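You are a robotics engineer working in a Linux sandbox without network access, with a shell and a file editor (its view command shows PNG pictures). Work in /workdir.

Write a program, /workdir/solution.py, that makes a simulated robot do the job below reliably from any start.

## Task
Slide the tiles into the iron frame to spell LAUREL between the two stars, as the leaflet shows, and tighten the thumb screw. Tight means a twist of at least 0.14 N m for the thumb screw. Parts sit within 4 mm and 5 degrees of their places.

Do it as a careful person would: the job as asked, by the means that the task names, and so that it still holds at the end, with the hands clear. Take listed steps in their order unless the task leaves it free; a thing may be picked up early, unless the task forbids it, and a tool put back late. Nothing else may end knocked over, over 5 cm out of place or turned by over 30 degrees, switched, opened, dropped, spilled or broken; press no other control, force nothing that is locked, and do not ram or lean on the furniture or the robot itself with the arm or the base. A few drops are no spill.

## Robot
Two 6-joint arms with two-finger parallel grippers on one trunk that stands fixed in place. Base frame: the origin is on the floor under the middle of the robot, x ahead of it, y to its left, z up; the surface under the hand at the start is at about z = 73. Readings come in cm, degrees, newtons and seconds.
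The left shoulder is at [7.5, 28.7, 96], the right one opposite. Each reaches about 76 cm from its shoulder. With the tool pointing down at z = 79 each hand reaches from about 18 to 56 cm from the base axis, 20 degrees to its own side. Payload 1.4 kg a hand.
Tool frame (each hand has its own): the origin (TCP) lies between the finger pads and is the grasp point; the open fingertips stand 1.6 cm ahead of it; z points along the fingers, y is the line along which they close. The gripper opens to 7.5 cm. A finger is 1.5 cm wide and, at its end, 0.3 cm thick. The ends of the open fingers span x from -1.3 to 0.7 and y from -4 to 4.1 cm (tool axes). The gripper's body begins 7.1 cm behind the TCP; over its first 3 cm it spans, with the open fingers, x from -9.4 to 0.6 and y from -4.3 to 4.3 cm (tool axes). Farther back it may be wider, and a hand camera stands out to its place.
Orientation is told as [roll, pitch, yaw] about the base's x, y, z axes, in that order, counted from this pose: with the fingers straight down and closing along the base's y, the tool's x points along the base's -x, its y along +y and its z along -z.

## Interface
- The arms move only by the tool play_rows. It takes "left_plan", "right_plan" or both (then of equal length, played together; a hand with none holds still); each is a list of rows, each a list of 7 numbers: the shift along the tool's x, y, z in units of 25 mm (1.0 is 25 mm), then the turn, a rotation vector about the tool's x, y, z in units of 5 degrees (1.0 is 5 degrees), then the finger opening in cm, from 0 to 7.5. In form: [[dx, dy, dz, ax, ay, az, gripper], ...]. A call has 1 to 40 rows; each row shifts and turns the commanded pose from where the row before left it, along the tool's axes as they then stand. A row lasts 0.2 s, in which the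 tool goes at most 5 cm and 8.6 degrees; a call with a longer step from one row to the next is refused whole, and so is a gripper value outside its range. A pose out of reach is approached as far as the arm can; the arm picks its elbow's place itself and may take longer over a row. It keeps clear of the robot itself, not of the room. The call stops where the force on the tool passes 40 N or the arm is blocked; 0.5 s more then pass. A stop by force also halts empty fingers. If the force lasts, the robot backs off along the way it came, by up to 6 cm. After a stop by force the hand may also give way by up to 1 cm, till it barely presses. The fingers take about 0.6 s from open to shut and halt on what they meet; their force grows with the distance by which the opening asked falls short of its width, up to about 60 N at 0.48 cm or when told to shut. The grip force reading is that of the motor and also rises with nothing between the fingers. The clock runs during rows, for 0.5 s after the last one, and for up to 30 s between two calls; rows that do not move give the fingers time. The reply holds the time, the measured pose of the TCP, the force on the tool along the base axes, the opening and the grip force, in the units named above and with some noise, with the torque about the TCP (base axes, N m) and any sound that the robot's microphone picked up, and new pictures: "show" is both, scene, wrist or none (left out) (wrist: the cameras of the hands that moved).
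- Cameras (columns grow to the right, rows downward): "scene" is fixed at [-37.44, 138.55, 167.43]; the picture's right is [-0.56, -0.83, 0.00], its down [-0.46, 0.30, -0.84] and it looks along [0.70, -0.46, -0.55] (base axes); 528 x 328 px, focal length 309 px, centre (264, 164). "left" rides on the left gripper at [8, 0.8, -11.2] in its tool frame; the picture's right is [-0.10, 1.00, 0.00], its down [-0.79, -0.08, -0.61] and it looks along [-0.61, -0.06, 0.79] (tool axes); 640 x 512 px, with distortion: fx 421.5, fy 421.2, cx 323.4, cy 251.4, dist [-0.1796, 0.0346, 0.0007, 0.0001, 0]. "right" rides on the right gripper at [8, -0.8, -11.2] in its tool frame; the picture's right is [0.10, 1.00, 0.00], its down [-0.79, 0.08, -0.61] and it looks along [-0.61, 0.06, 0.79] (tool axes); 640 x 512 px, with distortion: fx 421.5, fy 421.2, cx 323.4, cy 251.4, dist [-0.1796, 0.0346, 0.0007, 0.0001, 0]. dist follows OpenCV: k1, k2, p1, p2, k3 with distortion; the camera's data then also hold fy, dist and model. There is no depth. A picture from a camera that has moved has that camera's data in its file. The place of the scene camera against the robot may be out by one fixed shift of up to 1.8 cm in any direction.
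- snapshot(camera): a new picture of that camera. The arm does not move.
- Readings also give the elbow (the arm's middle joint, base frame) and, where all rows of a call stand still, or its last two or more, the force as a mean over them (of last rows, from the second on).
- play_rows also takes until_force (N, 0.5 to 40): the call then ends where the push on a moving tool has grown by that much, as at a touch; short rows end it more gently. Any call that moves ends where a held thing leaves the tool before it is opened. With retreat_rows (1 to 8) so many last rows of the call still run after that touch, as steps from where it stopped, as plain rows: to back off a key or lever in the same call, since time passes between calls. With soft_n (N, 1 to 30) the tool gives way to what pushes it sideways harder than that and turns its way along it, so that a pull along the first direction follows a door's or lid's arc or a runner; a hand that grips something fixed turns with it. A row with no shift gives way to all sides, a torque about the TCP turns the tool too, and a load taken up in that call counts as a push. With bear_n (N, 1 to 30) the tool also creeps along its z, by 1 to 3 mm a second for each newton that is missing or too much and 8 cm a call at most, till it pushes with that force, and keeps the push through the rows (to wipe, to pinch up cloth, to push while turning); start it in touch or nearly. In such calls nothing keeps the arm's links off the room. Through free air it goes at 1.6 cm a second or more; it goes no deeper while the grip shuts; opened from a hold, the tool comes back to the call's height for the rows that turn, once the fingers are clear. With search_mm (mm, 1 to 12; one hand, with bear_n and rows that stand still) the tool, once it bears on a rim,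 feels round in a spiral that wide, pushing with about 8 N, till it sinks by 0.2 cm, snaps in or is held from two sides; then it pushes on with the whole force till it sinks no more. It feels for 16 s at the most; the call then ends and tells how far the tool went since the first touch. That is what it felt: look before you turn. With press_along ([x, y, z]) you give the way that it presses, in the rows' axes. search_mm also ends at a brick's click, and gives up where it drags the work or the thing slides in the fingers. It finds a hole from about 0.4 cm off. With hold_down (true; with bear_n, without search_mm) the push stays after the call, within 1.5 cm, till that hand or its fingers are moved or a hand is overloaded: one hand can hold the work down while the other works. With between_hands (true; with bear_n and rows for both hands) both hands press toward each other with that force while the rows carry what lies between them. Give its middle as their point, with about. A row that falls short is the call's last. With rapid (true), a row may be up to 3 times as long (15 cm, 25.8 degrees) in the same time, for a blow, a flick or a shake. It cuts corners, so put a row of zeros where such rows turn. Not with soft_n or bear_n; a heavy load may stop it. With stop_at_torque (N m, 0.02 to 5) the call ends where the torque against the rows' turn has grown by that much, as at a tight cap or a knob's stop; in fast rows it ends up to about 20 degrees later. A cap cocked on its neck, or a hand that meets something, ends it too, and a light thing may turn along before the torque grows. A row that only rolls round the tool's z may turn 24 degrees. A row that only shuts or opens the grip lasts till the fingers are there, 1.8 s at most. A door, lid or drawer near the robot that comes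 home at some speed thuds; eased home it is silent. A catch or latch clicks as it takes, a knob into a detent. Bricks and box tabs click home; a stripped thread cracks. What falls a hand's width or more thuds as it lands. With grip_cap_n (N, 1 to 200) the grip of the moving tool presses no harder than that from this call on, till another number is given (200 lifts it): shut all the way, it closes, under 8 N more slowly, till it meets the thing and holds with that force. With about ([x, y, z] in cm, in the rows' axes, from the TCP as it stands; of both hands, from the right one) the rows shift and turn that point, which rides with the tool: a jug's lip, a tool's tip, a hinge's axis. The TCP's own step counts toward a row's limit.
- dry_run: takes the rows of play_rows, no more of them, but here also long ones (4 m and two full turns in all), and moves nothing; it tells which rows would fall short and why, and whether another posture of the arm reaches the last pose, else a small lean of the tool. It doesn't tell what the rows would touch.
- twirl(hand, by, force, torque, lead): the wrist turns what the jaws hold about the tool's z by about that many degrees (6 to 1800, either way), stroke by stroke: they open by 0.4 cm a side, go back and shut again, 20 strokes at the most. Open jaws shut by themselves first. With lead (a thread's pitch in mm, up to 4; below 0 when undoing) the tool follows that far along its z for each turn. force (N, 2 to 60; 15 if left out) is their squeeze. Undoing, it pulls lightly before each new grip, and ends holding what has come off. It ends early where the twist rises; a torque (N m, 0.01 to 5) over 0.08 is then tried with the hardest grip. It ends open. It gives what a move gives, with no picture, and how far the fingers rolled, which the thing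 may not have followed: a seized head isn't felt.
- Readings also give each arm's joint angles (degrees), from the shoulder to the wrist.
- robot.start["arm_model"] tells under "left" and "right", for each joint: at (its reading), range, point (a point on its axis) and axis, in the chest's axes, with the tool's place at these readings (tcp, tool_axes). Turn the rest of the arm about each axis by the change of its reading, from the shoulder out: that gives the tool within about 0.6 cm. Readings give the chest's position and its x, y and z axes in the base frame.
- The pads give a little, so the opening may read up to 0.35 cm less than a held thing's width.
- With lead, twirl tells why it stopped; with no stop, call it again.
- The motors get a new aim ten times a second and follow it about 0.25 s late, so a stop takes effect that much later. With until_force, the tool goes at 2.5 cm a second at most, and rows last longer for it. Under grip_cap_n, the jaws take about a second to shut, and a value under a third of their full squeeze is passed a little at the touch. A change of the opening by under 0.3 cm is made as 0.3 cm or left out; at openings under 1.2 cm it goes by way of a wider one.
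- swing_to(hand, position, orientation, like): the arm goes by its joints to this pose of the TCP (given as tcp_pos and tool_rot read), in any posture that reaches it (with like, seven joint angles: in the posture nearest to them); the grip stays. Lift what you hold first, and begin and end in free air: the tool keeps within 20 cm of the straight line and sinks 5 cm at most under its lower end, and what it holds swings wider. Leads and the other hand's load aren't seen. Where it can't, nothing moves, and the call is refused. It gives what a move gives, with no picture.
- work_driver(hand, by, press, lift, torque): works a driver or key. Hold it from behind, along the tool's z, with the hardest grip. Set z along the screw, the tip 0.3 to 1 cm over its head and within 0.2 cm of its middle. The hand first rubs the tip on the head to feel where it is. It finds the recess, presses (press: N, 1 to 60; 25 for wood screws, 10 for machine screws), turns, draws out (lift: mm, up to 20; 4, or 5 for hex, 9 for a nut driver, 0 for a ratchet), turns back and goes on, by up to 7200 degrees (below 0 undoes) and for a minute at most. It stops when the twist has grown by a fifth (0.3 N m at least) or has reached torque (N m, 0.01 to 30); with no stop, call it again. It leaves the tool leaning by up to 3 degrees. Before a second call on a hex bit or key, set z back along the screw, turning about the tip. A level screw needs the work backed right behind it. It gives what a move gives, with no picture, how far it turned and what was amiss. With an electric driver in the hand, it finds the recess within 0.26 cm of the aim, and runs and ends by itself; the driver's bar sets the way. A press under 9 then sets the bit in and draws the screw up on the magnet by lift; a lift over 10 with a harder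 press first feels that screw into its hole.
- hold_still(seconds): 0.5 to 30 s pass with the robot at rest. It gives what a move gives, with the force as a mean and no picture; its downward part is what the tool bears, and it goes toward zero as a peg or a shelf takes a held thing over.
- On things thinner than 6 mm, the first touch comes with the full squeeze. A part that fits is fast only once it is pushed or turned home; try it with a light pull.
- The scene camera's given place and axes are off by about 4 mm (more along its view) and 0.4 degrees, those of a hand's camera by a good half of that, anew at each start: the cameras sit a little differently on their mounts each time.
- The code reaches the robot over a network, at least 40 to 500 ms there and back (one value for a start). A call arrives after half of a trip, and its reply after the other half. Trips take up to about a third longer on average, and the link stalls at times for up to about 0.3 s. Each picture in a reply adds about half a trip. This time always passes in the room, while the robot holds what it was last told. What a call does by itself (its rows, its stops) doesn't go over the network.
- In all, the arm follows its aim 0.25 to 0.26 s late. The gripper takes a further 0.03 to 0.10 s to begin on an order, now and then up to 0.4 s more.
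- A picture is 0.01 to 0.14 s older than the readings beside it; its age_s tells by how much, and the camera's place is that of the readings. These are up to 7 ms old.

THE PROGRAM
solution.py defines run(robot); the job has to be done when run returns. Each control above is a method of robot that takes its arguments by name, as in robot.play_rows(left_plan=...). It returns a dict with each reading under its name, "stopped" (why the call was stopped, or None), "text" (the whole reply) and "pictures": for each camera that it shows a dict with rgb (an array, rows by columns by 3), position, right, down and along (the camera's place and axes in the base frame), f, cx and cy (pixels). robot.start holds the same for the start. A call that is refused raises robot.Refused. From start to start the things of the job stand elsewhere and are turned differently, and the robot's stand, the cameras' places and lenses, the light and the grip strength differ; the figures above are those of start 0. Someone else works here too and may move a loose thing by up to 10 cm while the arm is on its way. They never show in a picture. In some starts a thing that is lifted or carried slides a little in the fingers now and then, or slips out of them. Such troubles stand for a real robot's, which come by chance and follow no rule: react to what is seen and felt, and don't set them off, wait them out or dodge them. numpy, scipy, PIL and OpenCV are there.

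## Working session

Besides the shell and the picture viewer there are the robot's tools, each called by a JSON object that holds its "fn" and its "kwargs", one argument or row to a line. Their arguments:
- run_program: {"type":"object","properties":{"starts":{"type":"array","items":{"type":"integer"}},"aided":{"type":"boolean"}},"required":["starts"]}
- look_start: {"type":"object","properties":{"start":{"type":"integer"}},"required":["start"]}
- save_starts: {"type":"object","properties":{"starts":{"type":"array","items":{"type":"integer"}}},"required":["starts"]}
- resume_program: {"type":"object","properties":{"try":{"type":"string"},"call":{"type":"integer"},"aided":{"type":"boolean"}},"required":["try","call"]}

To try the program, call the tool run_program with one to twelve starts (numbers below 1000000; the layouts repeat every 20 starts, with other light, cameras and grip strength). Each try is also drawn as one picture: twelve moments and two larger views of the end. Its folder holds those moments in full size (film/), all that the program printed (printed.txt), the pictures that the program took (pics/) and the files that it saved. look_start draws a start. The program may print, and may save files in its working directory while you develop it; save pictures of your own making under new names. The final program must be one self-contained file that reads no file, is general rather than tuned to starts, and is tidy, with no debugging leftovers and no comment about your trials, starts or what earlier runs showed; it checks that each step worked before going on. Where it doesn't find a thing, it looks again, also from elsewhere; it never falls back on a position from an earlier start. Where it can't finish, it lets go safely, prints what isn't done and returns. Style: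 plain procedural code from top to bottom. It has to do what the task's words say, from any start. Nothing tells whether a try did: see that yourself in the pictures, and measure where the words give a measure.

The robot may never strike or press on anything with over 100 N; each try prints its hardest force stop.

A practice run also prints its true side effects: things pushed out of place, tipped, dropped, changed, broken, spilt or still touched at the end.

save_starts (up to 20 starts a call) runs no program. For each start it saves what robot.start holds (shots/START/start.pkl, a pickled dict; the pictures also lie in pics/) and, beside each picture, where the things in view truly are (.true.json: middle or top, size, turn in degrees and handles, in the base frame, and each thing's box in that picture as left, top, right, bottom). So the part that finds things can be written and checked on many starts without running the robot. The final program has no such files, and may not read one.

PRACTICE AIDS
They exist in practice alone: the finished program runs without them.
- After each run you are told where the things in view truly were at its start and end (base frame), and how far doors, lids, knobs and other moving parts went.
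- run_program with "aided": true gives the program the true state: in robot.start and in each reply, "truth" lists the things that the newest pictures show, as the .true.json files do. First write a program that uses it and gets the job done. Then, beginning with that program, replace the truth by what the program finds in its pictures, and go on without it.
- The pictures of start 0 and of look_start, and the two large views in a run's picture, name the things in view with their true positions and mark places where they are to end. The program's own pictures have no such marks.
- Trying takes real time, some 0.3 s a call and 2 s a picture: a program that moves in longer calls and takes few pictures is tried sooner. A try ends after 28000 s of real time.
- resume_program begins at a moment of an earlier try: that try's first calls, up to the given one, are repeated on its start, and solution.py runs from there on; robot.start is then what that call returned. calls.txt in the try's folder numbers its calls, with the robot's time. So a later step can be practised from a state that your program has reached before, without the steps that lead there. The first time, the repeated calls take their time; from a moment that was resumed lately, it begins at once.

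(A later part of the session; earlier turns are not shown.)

View /tmp/m_scene0.png

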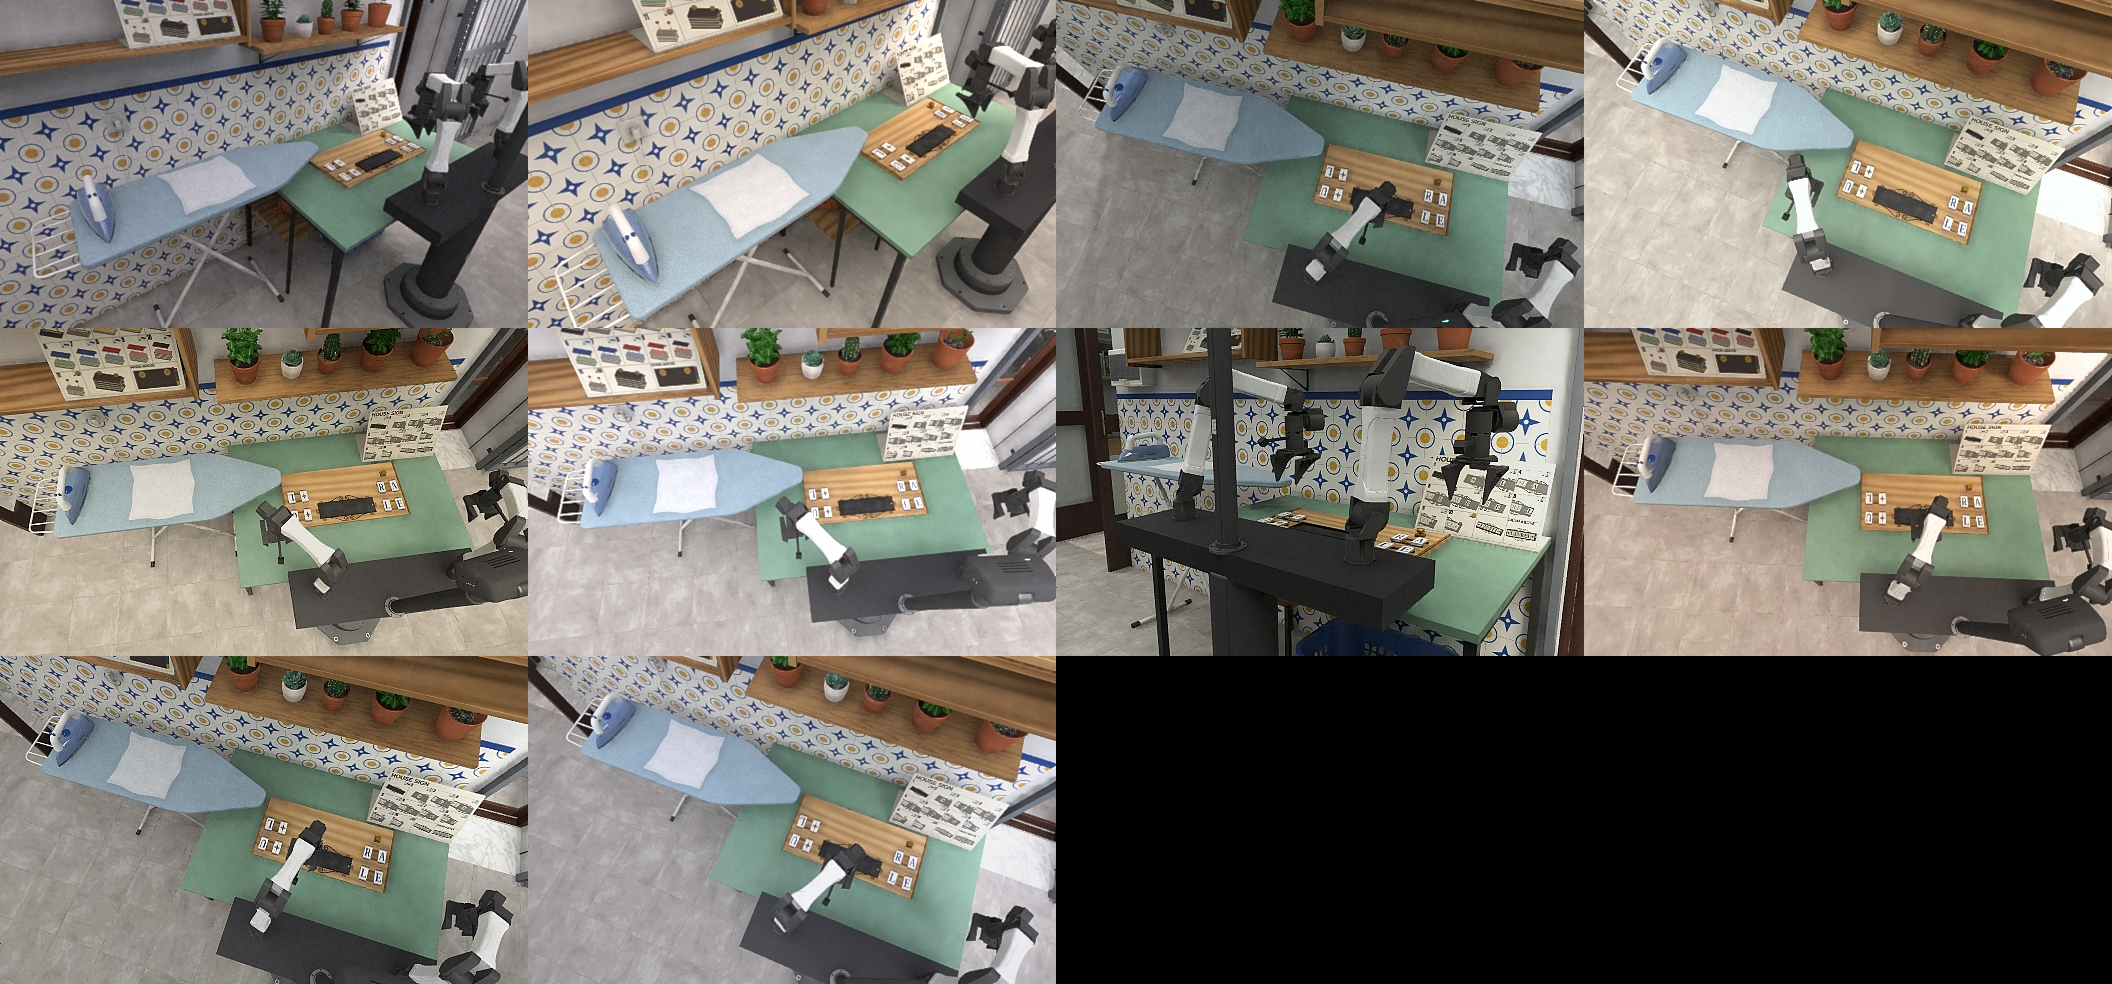

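View /tmp/m_scene1.png

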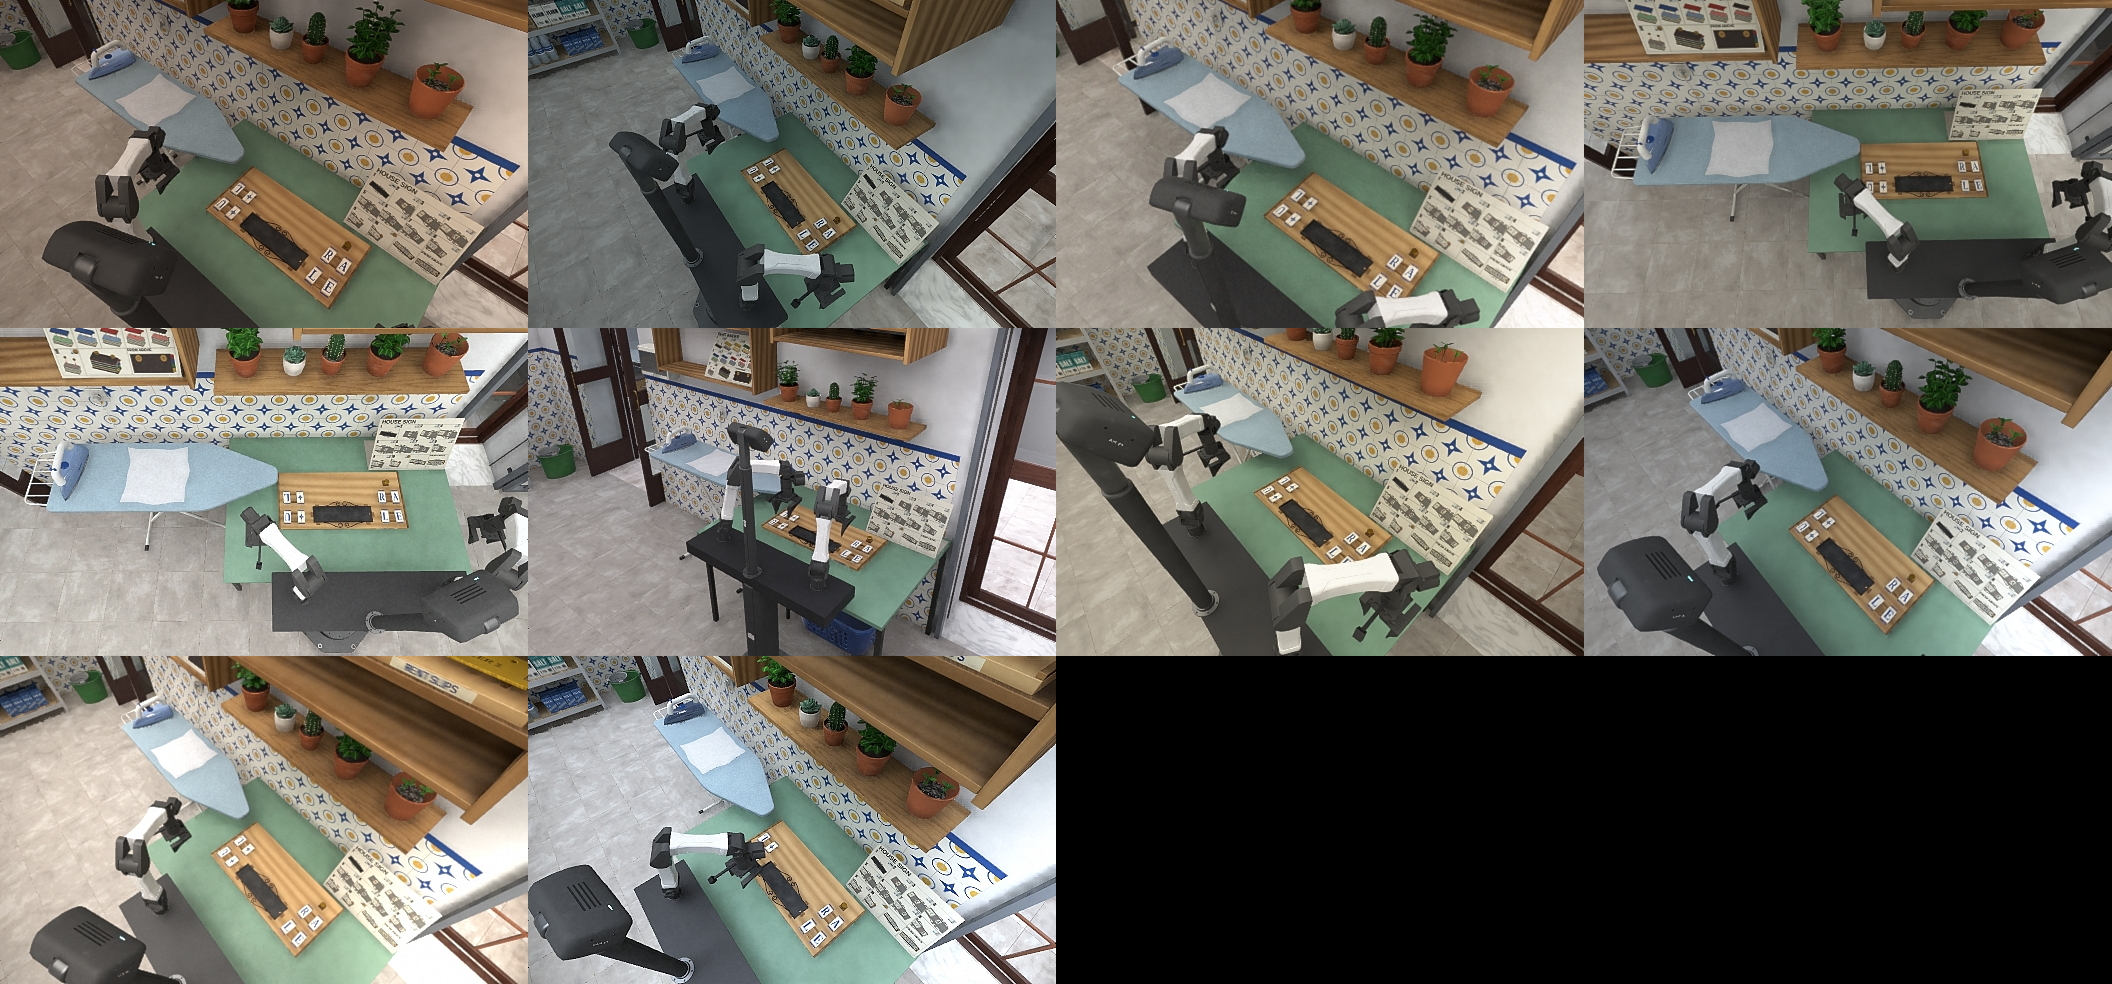

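View /tmp/m_left0.png

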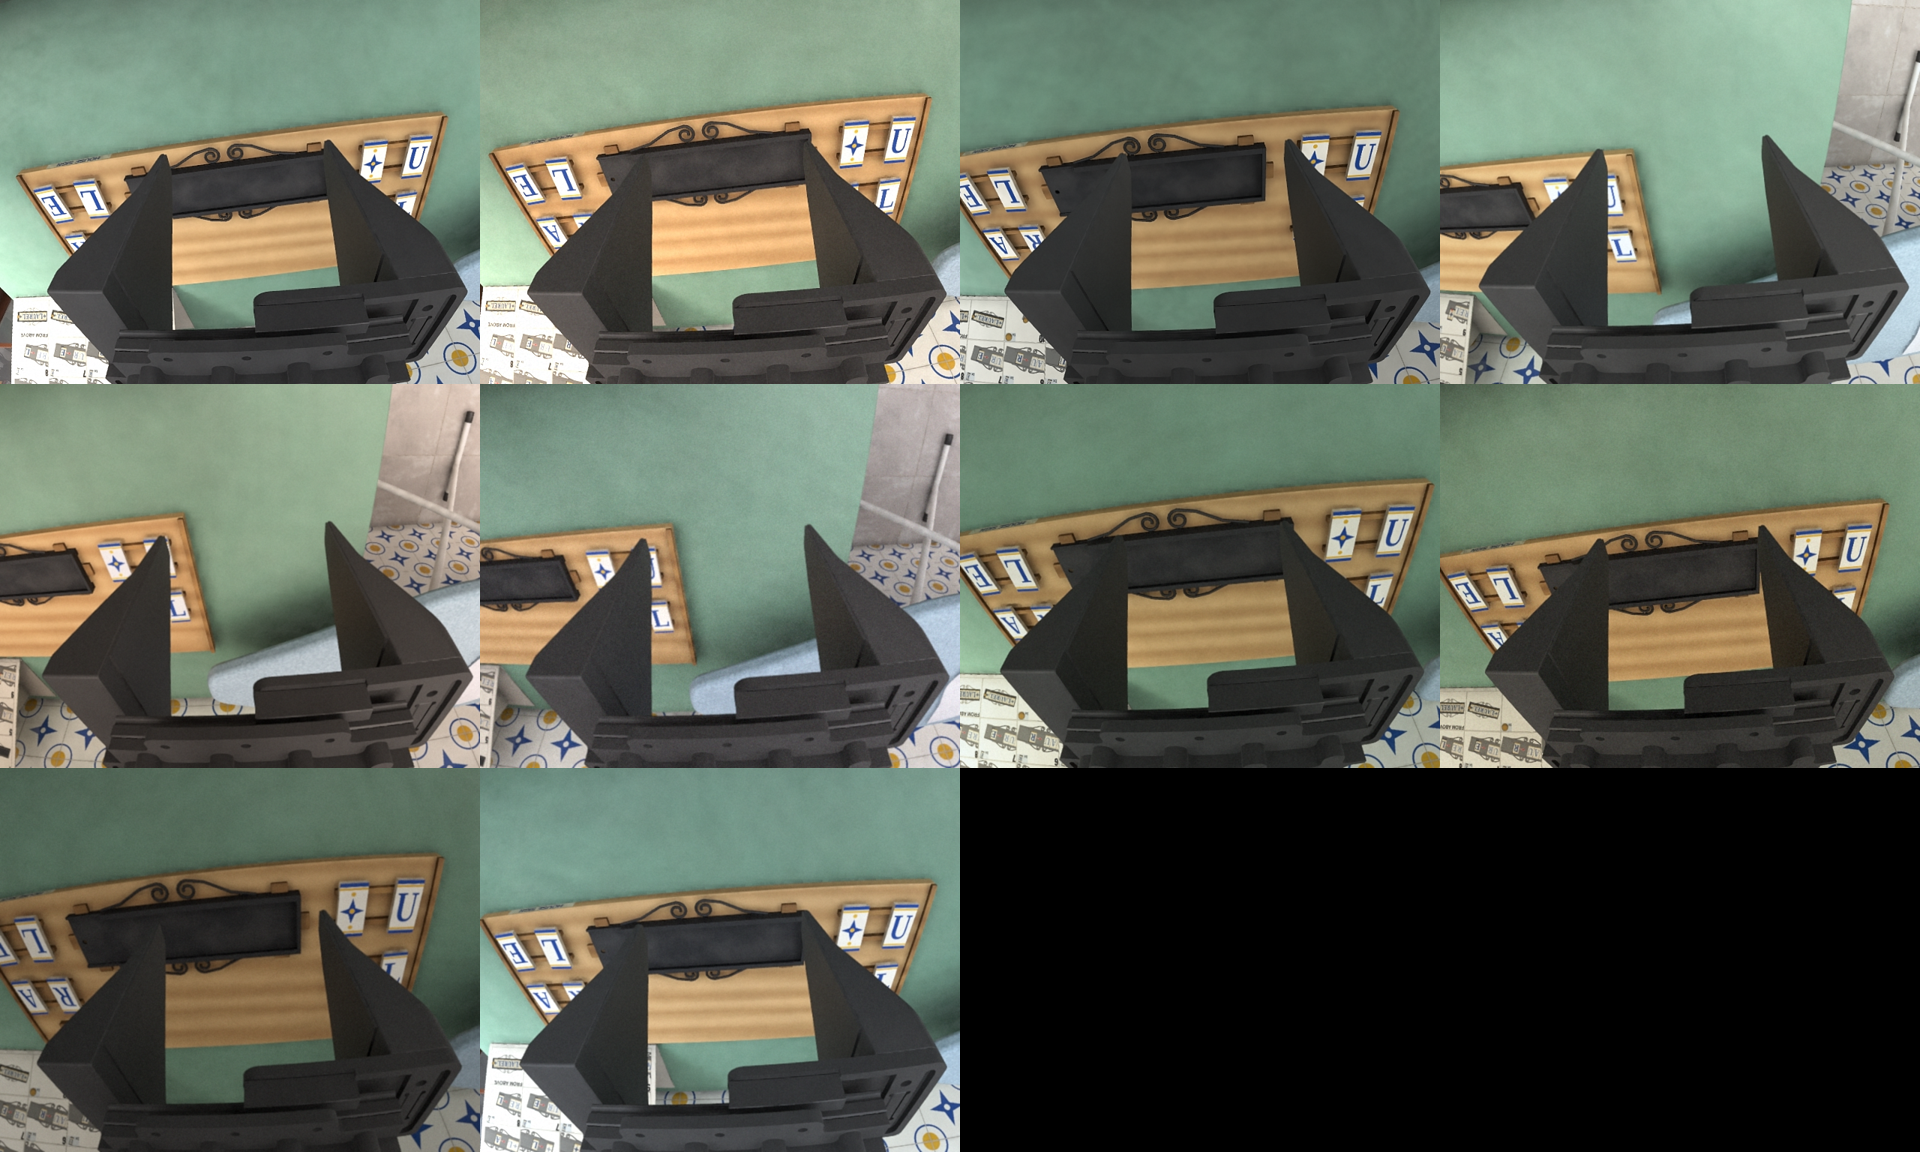

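```bash
mkdir -p /workdir/dev; cd /workdir; cat > dev/base.py <<'EOF'
import numpy as np, cv2, time, pickle
from scipy.spatial.transform import Rotation as Rot
R0 = np.diag([-1., 1., -1.])
def rot_of(rpy):
    return Rot.from_euler('xyz', rpy, degrees=True).as_matrix() @ R0
def rpy_of(R):
    return Rot.from_matrix(R @ R0).as_euler('xyz', degrees=True)
def pose(r, h):
    return np.array(r[h+'_tcp_pos'], float), rot_of(r[h+'_tool_rot'])
def rows_to(p, R, p2, R2, grip, step=3.0, turn=7.0):
    rv = Rot.from_matrix(R.T @ R2).as_rotvec()
    n = int(max(1, np.ceil(np.linalg.norm(p2-p)/step), np.ceil(np.degrees(np.linalg.norm(rv))/turn)))
    rows = []
    for i in range(n):
        Ri = R @ Rot.from_rotvec(rv*i/n).as_matrix()
        rows.append([*(Ri.T @ (p2-p)/n/2.5), *(np.degrees(rv)/n/5), grip])
    return [[float(v) for v in r] for r in rows]
EOF
cat dev/base.py > solution.py; cat >> solution.py <<'EOF'
def run(robot):
    r = robot.start
    log = []
    def go(h, p2, rpy, grip=7.5):
        nonlocal r
        p, R = pose(r, h)
        rows = rows_to(p, R, np.array(p2, float), rot_of(rpy), grip) + [[0,0,0,0,0,0,grip]]*2
        try:
            d = robot.dry_run(**{h+'_plan': rows})
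            print('DRY', d['text'])
        except Exception as e: print('dry err', e)
        r = robot.play_rows(**{h+'_plan': rows}, show='wrist')
        print('want', p2, rpy, 'got', r[h+'_tcp_pos'], r[h+'_tool_rot'], r['stopped'], r[h+'_joint angles'], r['t'])
        log.append(r)
    go('left', [28, 35, 100], [0,0,0])
    print(r['text']); print(r.keys())
    go('right', [45, -35, 100], [0,0,0])
    go('right', [55, -33, 102], [0,-10,0])
    go('right', [62, -30, 100], [0,-15,0])
    go('right', [62, -42, 100], [0,-15,0])
    go('right', [62, -30, 92], [0,-15,0])
    go('right', [62, -42, 92], [0,-15,0])
    go('right', [50, -20, 95], [0,0,0])
    go('right', [58, -19, 84], [0,0,0])
    go('right', [47, -12, 84], [0,0,0])
    go('right', [45, -6, 80], [0,0,0])
    go('right', [45, -6, 82], [0,0,60])
    go('right', [45, -6, 80], [0,0,90])
    go('right', [47, 2, 82], [0,0,90])
    go('right', [40, -20, 95], [0,0,0])
    pickle.dump(log, open('log.pkl','wb'))
EOF
```

```text
(no output)
```

{"fn": "run_program", "kwargs": {
  "starts": [0],
  "aided": true
}}

```text
start 0: the program ran to its end; ended at 26 s after 30 calls; force stops 0; side effects: none; picture: runs/002_start0/film.png
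truly, at the start (base frame, cm): star tile middle [56.1, 27.5, 75.6], turned -88.0 degrees; letter l tile middle [45.4, -15.5, 75.6], turned -93.0 degrees; letter a tile middle [56.1, -22.5, 75.6], turned -89.0 degrees; letter u tile middle [45.4, 34.5, 75.6], turned 88.0 degrees; letter r tile middle [56.1, -15.5, 75.6], turned -92.0 degrees; letter e tile middle [45.4, -22.5, 75.6], turned -87.0 degrees; letter l tile middle [56.1, 34.5, 75.6], turned 91.0 degrees; star tile middle [45.4, 27.5, 75.6], turned -91.0 degrees; iron frame middle [46.9, 6.0, 75.3], turned -90.0 degrees; tile work board middle [55.4, 6.0, 74.2], turned -90.0 degrees
truly, at the end (base frame, cm): star tile middle [56.1, 27.5, 75.6], turned -88.0 degrees; letter l tile middle [45.4, -15.5, 75.6], turned -93.0 degrees; letter a tile middle [56.1, -22.5, 75.6], turned -89.0 degrees; letter u tile middle [45.4, 34.5, 75.6], turned 88.0 degrees; letter r tile middle [56.1, -15.5, 75.6], turned -92.0 degrees; letter e tile middle [45.4, -22.5, 75.6], turned -87.0 degrees; letter l tile middle [56.1, 34.5, 75.6], turned 91.0 degrees; star tile middle [45.4, 27.5, 75.6], turned -91.0 degrees; thumb screw middle [64.4, -19.0, 76.1], turned -90.0 degrees; iron frame middle [46.9, 6.0, 75.3], turned -90.0 degrees; tile work board middle [55.4, 6.0, 74.2], turned -90.0 degrees
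; it does with the tool turned by [0.0, -15.0, 0.0] degrees about the base axes)
want [62, -30, 92] [0, -15, 0] got [51.85, -33.83, 96.43] [-0.5, -9.1, 0.0] None [-4.5, 52.2, 0.0, 31.5, 87.2, 89.8, -4.4] 9.1
DRY right hand would fall short: row 1, 2, 3, 4, 5 (row 1: joint 4 at its end (1 is at the shoulder); short by 1.8 cm and 1.0 degrees; no clear posture reaches the last pose from here; it does with the tool turned by [0.0, -30.0, 0.0] degrees about the base axes)
want [62, -42, 92] [0, -15, 0] got [53.4, -34.53, 95.64] [-0.5, -11.1, 0.1] None [-5.1, 55.7, 0.0, 26.7, 86.5, 89.5, -5.1] 10.0
DRY right hand would fall short: row 2, 4, 5 (row 2: joint 4 at its end (1 is at the shoulder); short by 2.0 cm and 2.0 degrees; no clear posture reaches the last pose from here; it does with the tool turned by [11.0, -11.0, 0.0] degrees about the base axes)
want [50, -20, 95] [0, 0, 0] got [51.94, -30.83, 95.14] [0.2, -7.3, 0.1] None [-1.1, 53.8, 0.0, 31.6, 87.3, 89.6, -1.1] 11.1
DRY right hand would fall short: row 2, 3, 4, 5, 6 (row 2: joint 4 at its end (1 is at the shoulder); short by 2.9 cm and 2.0 degrees; no clear posture reaches the last pose from here; it does with the tool turned by [0.0, -15.0, 0.0] degrees about the base axes)
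want [58, -19, 84] [0, 0, 0] got [52.8, -28.97, 93.62] [0.3, -7.1, 0.1] None [1.1, 57.1, 0.0, 29.0, 86.8, 89.9, 1.0] 12.2
DRY every row is in reach
want [47, -12, 84] [0, 0, 0] got [46.85, -11.93, 84.43] [-0.1, 0.2, 0.1] None [21.8, 55.4, 0.0, 54.2, 70.6, 90.0, 21.7] 14.7
DRY every row is in reach
want [45, -6, 80] [0, 0, 0] got [44.79, -6.35, 79.67] [-0.3, 0.8, 0.0] None [28.7, 60.4, 0.0, 55.7, 64.7, 89.9, 28.7] 16.4
DRY every row is in reach
want [45, -6, 82] [0, 0, 60] got [45.02, -5.94, 80.91] [0.6, 0.8, 59.3] None [33.9, 61.6, 0.0, 50.6, 68.8, 89.8, -25.4] 19.2
DRY every row is in reach
want [45, -6, 80] [0, 0, 90] got [44.97, -6.0, 80.14] [-0.2, -0.3, 89.9] None [36.1, 55.6, 0.0, 63.7, 60.4, 89.9, -53.9] 21.3
DRY right hand would fall short: row 3 (row 3: joint 4 at its end (1 is at the shoulder); short by 2.4 cm and 0.0 degrees; no clear posture reaches the last pose from here; it does with the tool turned by [0.0, -15.0, 0.0] degrees about the base axes)
want [47, 2, 82] [0, 0, 90] got [46.41, 0.0, 82.37] [-1.0, -0.9, 90.6] None [40.4, 75.2, 0.0, 20.0, 83.4, 90.0, -50.1] 22.6
DRY every row is in reach
want [40, -20, 95] [0, 0, 0] got [40.22, -19.77, 94.61] [-0.6, 0.6, 0.2] None [15.0, 29.5, 0.0, 75.1, 76.1, 90.4, 14.8] 26.3
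```

```bash
cd /workdir/runs/002_start0; ls . pics; head -60 printed.txt; cat calls.txt | head -10
```

```text
.:
calls.txt
film
film.png
log.pkl
pics
printed.txt
solution.py

pics:
000_left.json
000_left.png
000_right.json
000_right.png
000_scene.json
000_scene.png
002_left.json
002_left.png
004_right.json
004_right.png
007_right.json
007_right.png
009_right.json
009_right.png
011_right.json
011_right.png
013_right.json
013_right.png
015_right.json
015_right.png
017_right.json
017_right.png
020_right.json
020_right.png
022_right.json
022_right.png
024_right.json
024_right.png
027_right.json
027_right.png
029_right.json
029_right.png
032_right.json
032_right.png
034_right.json
034_right.png
DRY every row is in reach
want [28, 35, 100] [0, 0, 0] got [27.76, 35.05, 100.02] [0.3, 0.5, 0.1] None [-10.7, -0.7, 0.0, 100.8, 80.3, 90.4, -10.5] 2.9
t: 2.9
left_tcp_pos: [27.76, 35.05, 100.02]
left_tool_rot: [0.3, 0.5, 0.1]
left_wrist_force: [-1.1, -1.3, -0.7]
left_mean force: [-1.26, -0.17, -1.31]
left_torque: [-0.01, 0.01, 0.01]
left_width: 7.51
left_grip_force: 0.0
left_joint angles: [-10.7, -0.7, 0.0, 100.8, 80.3, 90.4, -10.5]
left_elbow: [7.59, 30.3, 122.4]
right_tcp_pos: [26.89, -45.71, 96.05]
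right_tool_rot: [-0.6, 0.1, -0.1]
right_wrist_force: [-0.1, 0.7, 0.3]
right_mean force: [0.22, -0.1, 0.2]
right_torque: [0.02, 0.02, -0.01]
right_width: 7.51
right_grip_force: 0.0
right_joint angles: [-31.6, 5.6, 0.0, 103.2, 71.0, 90.5, -31.5]
right_elbow: [9.9, -32.41, 122.31]
left joints allow a turn about the tool's z of: [110.0, -140.0]
chest position: [0.01, -0.02, 95.98]
chest axes: [[1.0, 0.0, 0.0], [0.0, 1.0, 0.0], [0.0, 0.0, 1.0]]
dict_keys(['stopped', 'text', 't', 'left_tcp_pos', 'left_tool_rot', 'left_wrist_force', 'left_mean force', 'left_torque', 'left_width', 'left_grip_force', 'left_joint angles', 'left_elbow', 'right_tcp_pos', 'right_tool_rot', 'right_wrist_force', 'right_mean force', 'right_torque', 'right_width', 'right_grip_force', 'right_joint angles', 'right_elbow', "left joints allow a turn about the tool's z of", 'chest position', 'chest axes', 'truth', 'pictures'])
DRY right hand would fall short: row 7, 8 (row 7: joint 4 at its end (1 is at the shoulder); short by 0.7 cm and 0.0 degrees; no clear posture reaches the last pose from here; it does with the tool turned by [11.0, -11.0, 0.0] degrees about the base axes)
want [45, -35, 100] [0, 0, 0] got [41.87, -36.69, 99.56] [-0.3, -0.7, -0.1] None [-9.4, 31.6, 0.0, 60.3, 87.3, 90.2, -9.3] 5.1
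DRY right hand would fall short: row 1, 2, 3, 4, 5 (row 1: joint 4 at its end (1 is at the shoulder); short by 2.0 cm and 1.0 degrees; no clear posture reaches the last pose from here; it does with the tool turned by [0.0, -15.0, 0.0] degrees about the base axes)
want [55, -33, 102] [0, -10, 0] got [42.63, -36.48, 99.61] [-0.2, -1.3, 0.0] None [-8.9, 33.1, 0.0, 57.8, 87.8, 90.0, -9.0] 6.0
DRY right hand would fall short: row 1, 2, 3, 4, 5, 6, 7 (row 1: joint 4 at its end (1 is at the shoulder); short by 1.1 cm and 0.0 degrees; no clear posture reaches the last pose from here; it does with the tool turned by [0.0, -30.0, 0.0] degrees about the base axes)
want [62, -30, 100] [0, -15, 0] got [44.4, -35.85, 99.47] [-0.3, -2.8, 0.1] None [-7.8, 36.3, 0.0, 52.8, 88.1, 89.9, -7.9] 6.9
DRY right hand would fall short: row 1, 2, 3, 4, 5, 6, 7 (row 1: joint 4 at its end (1 is at the shoulder); short by 1.9 cm and 1.0 degrees; no clear posture reaches the last pose from here; it does with the tool turned by [0.0, -30.0, 0.0] degrees about the base axes)
want [62, -42, 100] [0, -15, 0] got [45.1, -36.05, 99.36] [-0.4, -3.6, 0.0] None [-8.0, 37.4, 0.0, 51.1, 87.8, 89.9, -8.0] 7.8
DRY right hand would fall short: row 3, 4, 5, 6, 7 (row 3: joint 4 at its end (1 is at the shoulder); short by 1.0 cm and 0.0 degrees; no clear posture reaches the last pose from here; it does with the tool turned by [0.0, -15.0, 0.0] degrees about the base axes)
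want [62, -30, 92] [0, -15, 0] got [51.85, -33.83, 96.43] [-0.5, -9.1, 0.0] None [-4.5, 52.2, 0.0, 31.5, 87.2, 89.8, -4.4] 9.1
DRY right hand would fall short: row 1, 2, 3, 4, 5 (row 1: joint 4 at its end (1 is at the shoulder); short by 1.8 cm and 1.0 degrees; no clear posture reaches the last pose from here; it does with the tool turned by [0.0, -30.0, 0.0] degrees about the base axes)
want [62, -42, 92] [0, -15, 0] got [53.4, -34.53, 95.64] [-0.5, -11.1, 0.1] None [-5.1, 55.7, 0.0, 26.7, 86.5, 89.5, -5.1] 10.0
DRY right hand would fall short: row 2, 4, 5 (row 2: joint 4 at its end (1 is at the shoulder); short by 2.0 cm and 2.0 degrees; no clear posture reaches the last pose from here; it does with the tool turned by [11.0, -11.0, 0.0] degrees about the base axes)
want [50, -20, 95] [0, 0, 0] got [51.94, -30.83, 95.14] [0.2, -7.3, 0.1] None [-1.1, 53.8, 0.0, 31.6, 87.3, 89.6, -1.1] 11.1
DRY right hand would fall short: row 2, 3, 4, 5, 6 (row 2: joint 4 at its end (1 is at the shoulder); short by 2.9 cm and 2.0 degrees; no clear posture reaches the last pose from here; it does with the tool turned by [0.0, -15.0, 0.0] degrees about the base axes)
want [58, -19, 84] [0, 0, 0] got [52.8, -28.97, 93.62] [0.3, -7.1, 0.1] None [1.1, 57.1, 0.0, 29.0, 86.8, 89.9, 1.0] 12.2
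DRY every row is in reach
want [47, -12, 84] [0, 0, 0] got [46.85, -11.93, 84.43] [-0.1, 0.2, 0.1] None [21.8, 55.4, 0.0, 54.2, 70.6, 90.0, 21.7] 14.7
DRY every row is in reach
want [45, -6, 80] [0, 0, 0] got [44.79, -6.35, 79.67] [-0.3, 0.8, 0.0] None [28.7, 60.4, 0.0, 55.7, 64.7, 89.9, 28.7] 16.4
DRY every row is in reach
want [45, -6, 82] [0, 0, 60] got [45.02, -5.94, 80.91] [0.6, 0.8, 59.3] None [33.9, 61.6, 0.0, 50.6, 68.8, 89.8, -25.4] 19.2
DRY every row is in reach
want [45, -6, 80] [0, 0, 90] got [44.97, -6.0, 80.14] [-0.2, -0.3, 89.9] None [36.1, 55.6, 0.0, 63.7, 60.4, 89.9, -53.9] 21.3
DRY right hand would fall short: row 3 (row 3: joint 4 at its end (1 is at the shoulder); short by 2.4 cm and 0.0 degrees; no clear posture reaches the last pose from here; it does with the tool turned by [0.0, -15.0, 0.0] degrees about the base axes)
want [47, 2, 82] [0, 0, 90] got [46.41, 0.0, 82.37] [-1.0, -0.9, 90.6] None [40.4, 75.2, 0.0, 20.0, 83.4, 90.0, -50.1] 22.6
DRY every row is in reach
want [40, -20, 95] [0, 0, 0] got [40.22, -19.77, 94.61] [-0.6, 0.6, 0.2] None [15.0, 29.5, 0.0, 75.1, 76.1, 90.4, 14.8] 26.3
1 0.1 s dry_run
2 2.9 s play_rows
3 3.0 s dry_run
4 5.1 s play_rows
5 5.2 s dry_run
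6 6.0 s play_rows
7 6.1 s dry_run
8 6.9 s play_rows
9 7.0 s dry_run
10 7.8 s play_rows
```

View /workdir/runs/002_start0/film.png

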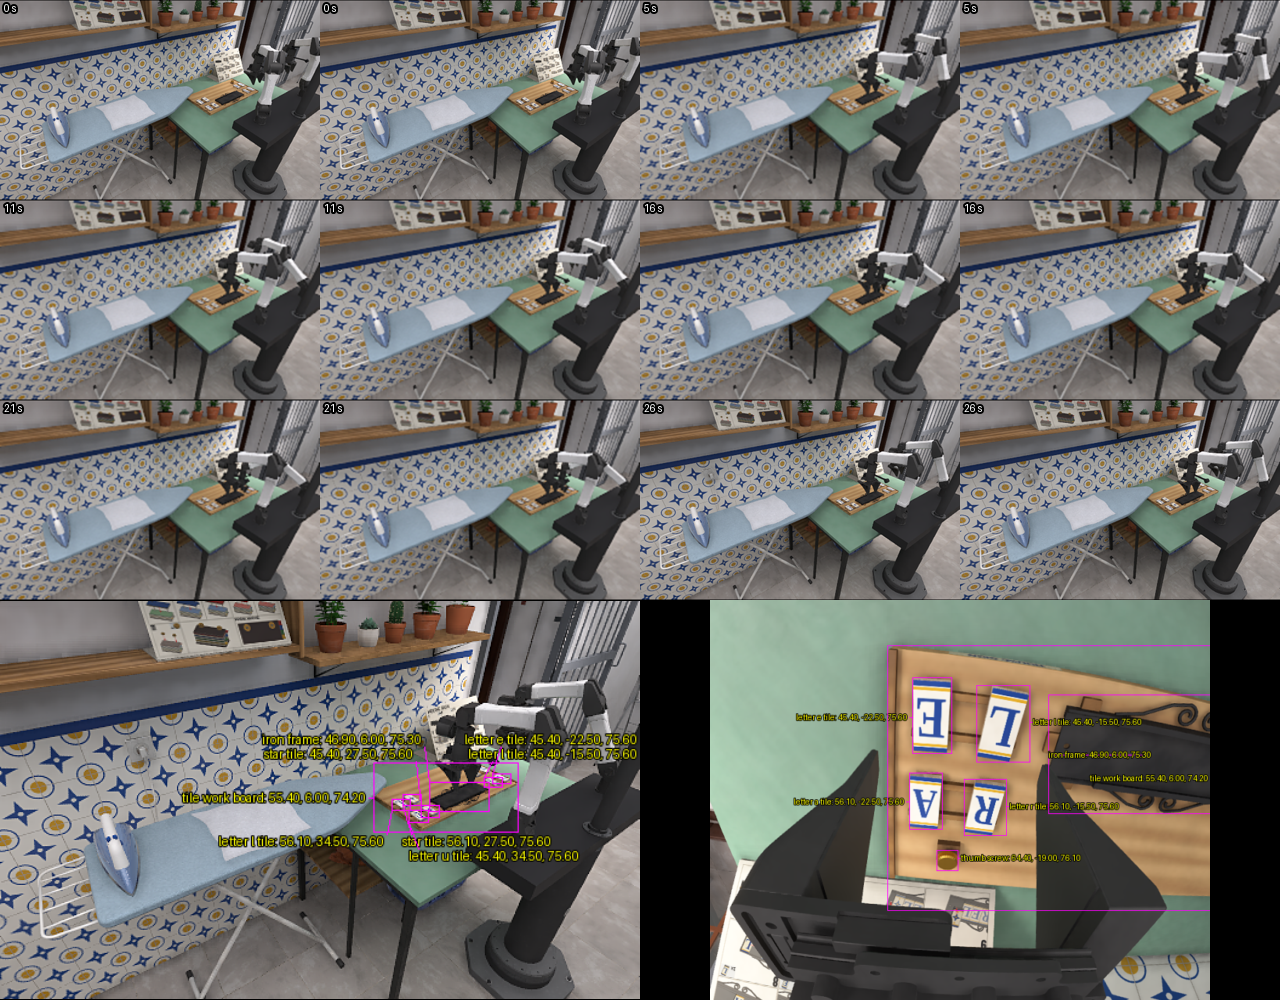

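```bash
cd /workdir; cat > dev/mont.py <<'EOF'
import sys
from PIL import Image, ImageDraw
# usage: mont.py out cols scale rot180(0/1) files...
out,cols,scale,rot=sys.argv[1],int(sys.argv[2]),float(sys.argv[3]),int(sys.argv[4])
fs=sys.argv[5:]
ims=[Image.open(f).convert('RGB') for f in fs]
w=int(max(i.width for i in ims)*scale);h=int(max(i.height for i in ims)*scale)
W=Image.new('RGB',(w*cols,h*((len(fs)+cols-1)//cols)))
for k,(f,i) in enumerate(zip(fs,ims)):
    if rot: i=i.rotate(180)
    i=i.resize((int(i.width*scale),int(i.height*scale)),Image.LANCZOS)
    ImageDraw.Draw(i).text((3,3),f.split('/')[-1],fill=(255,255,0))
    W.paste(i,(w*(k%cols),h*(k//cols)))
W.save(out)
EOF
cd runs/002_start0/pics; python3 /workdir/dev/mont.py /tmp/a.png 3 1 1 013_right.png 020_right.png 022_right.png 024_right.png 029_right.png 032_right.png
```

```text
(no output)
```

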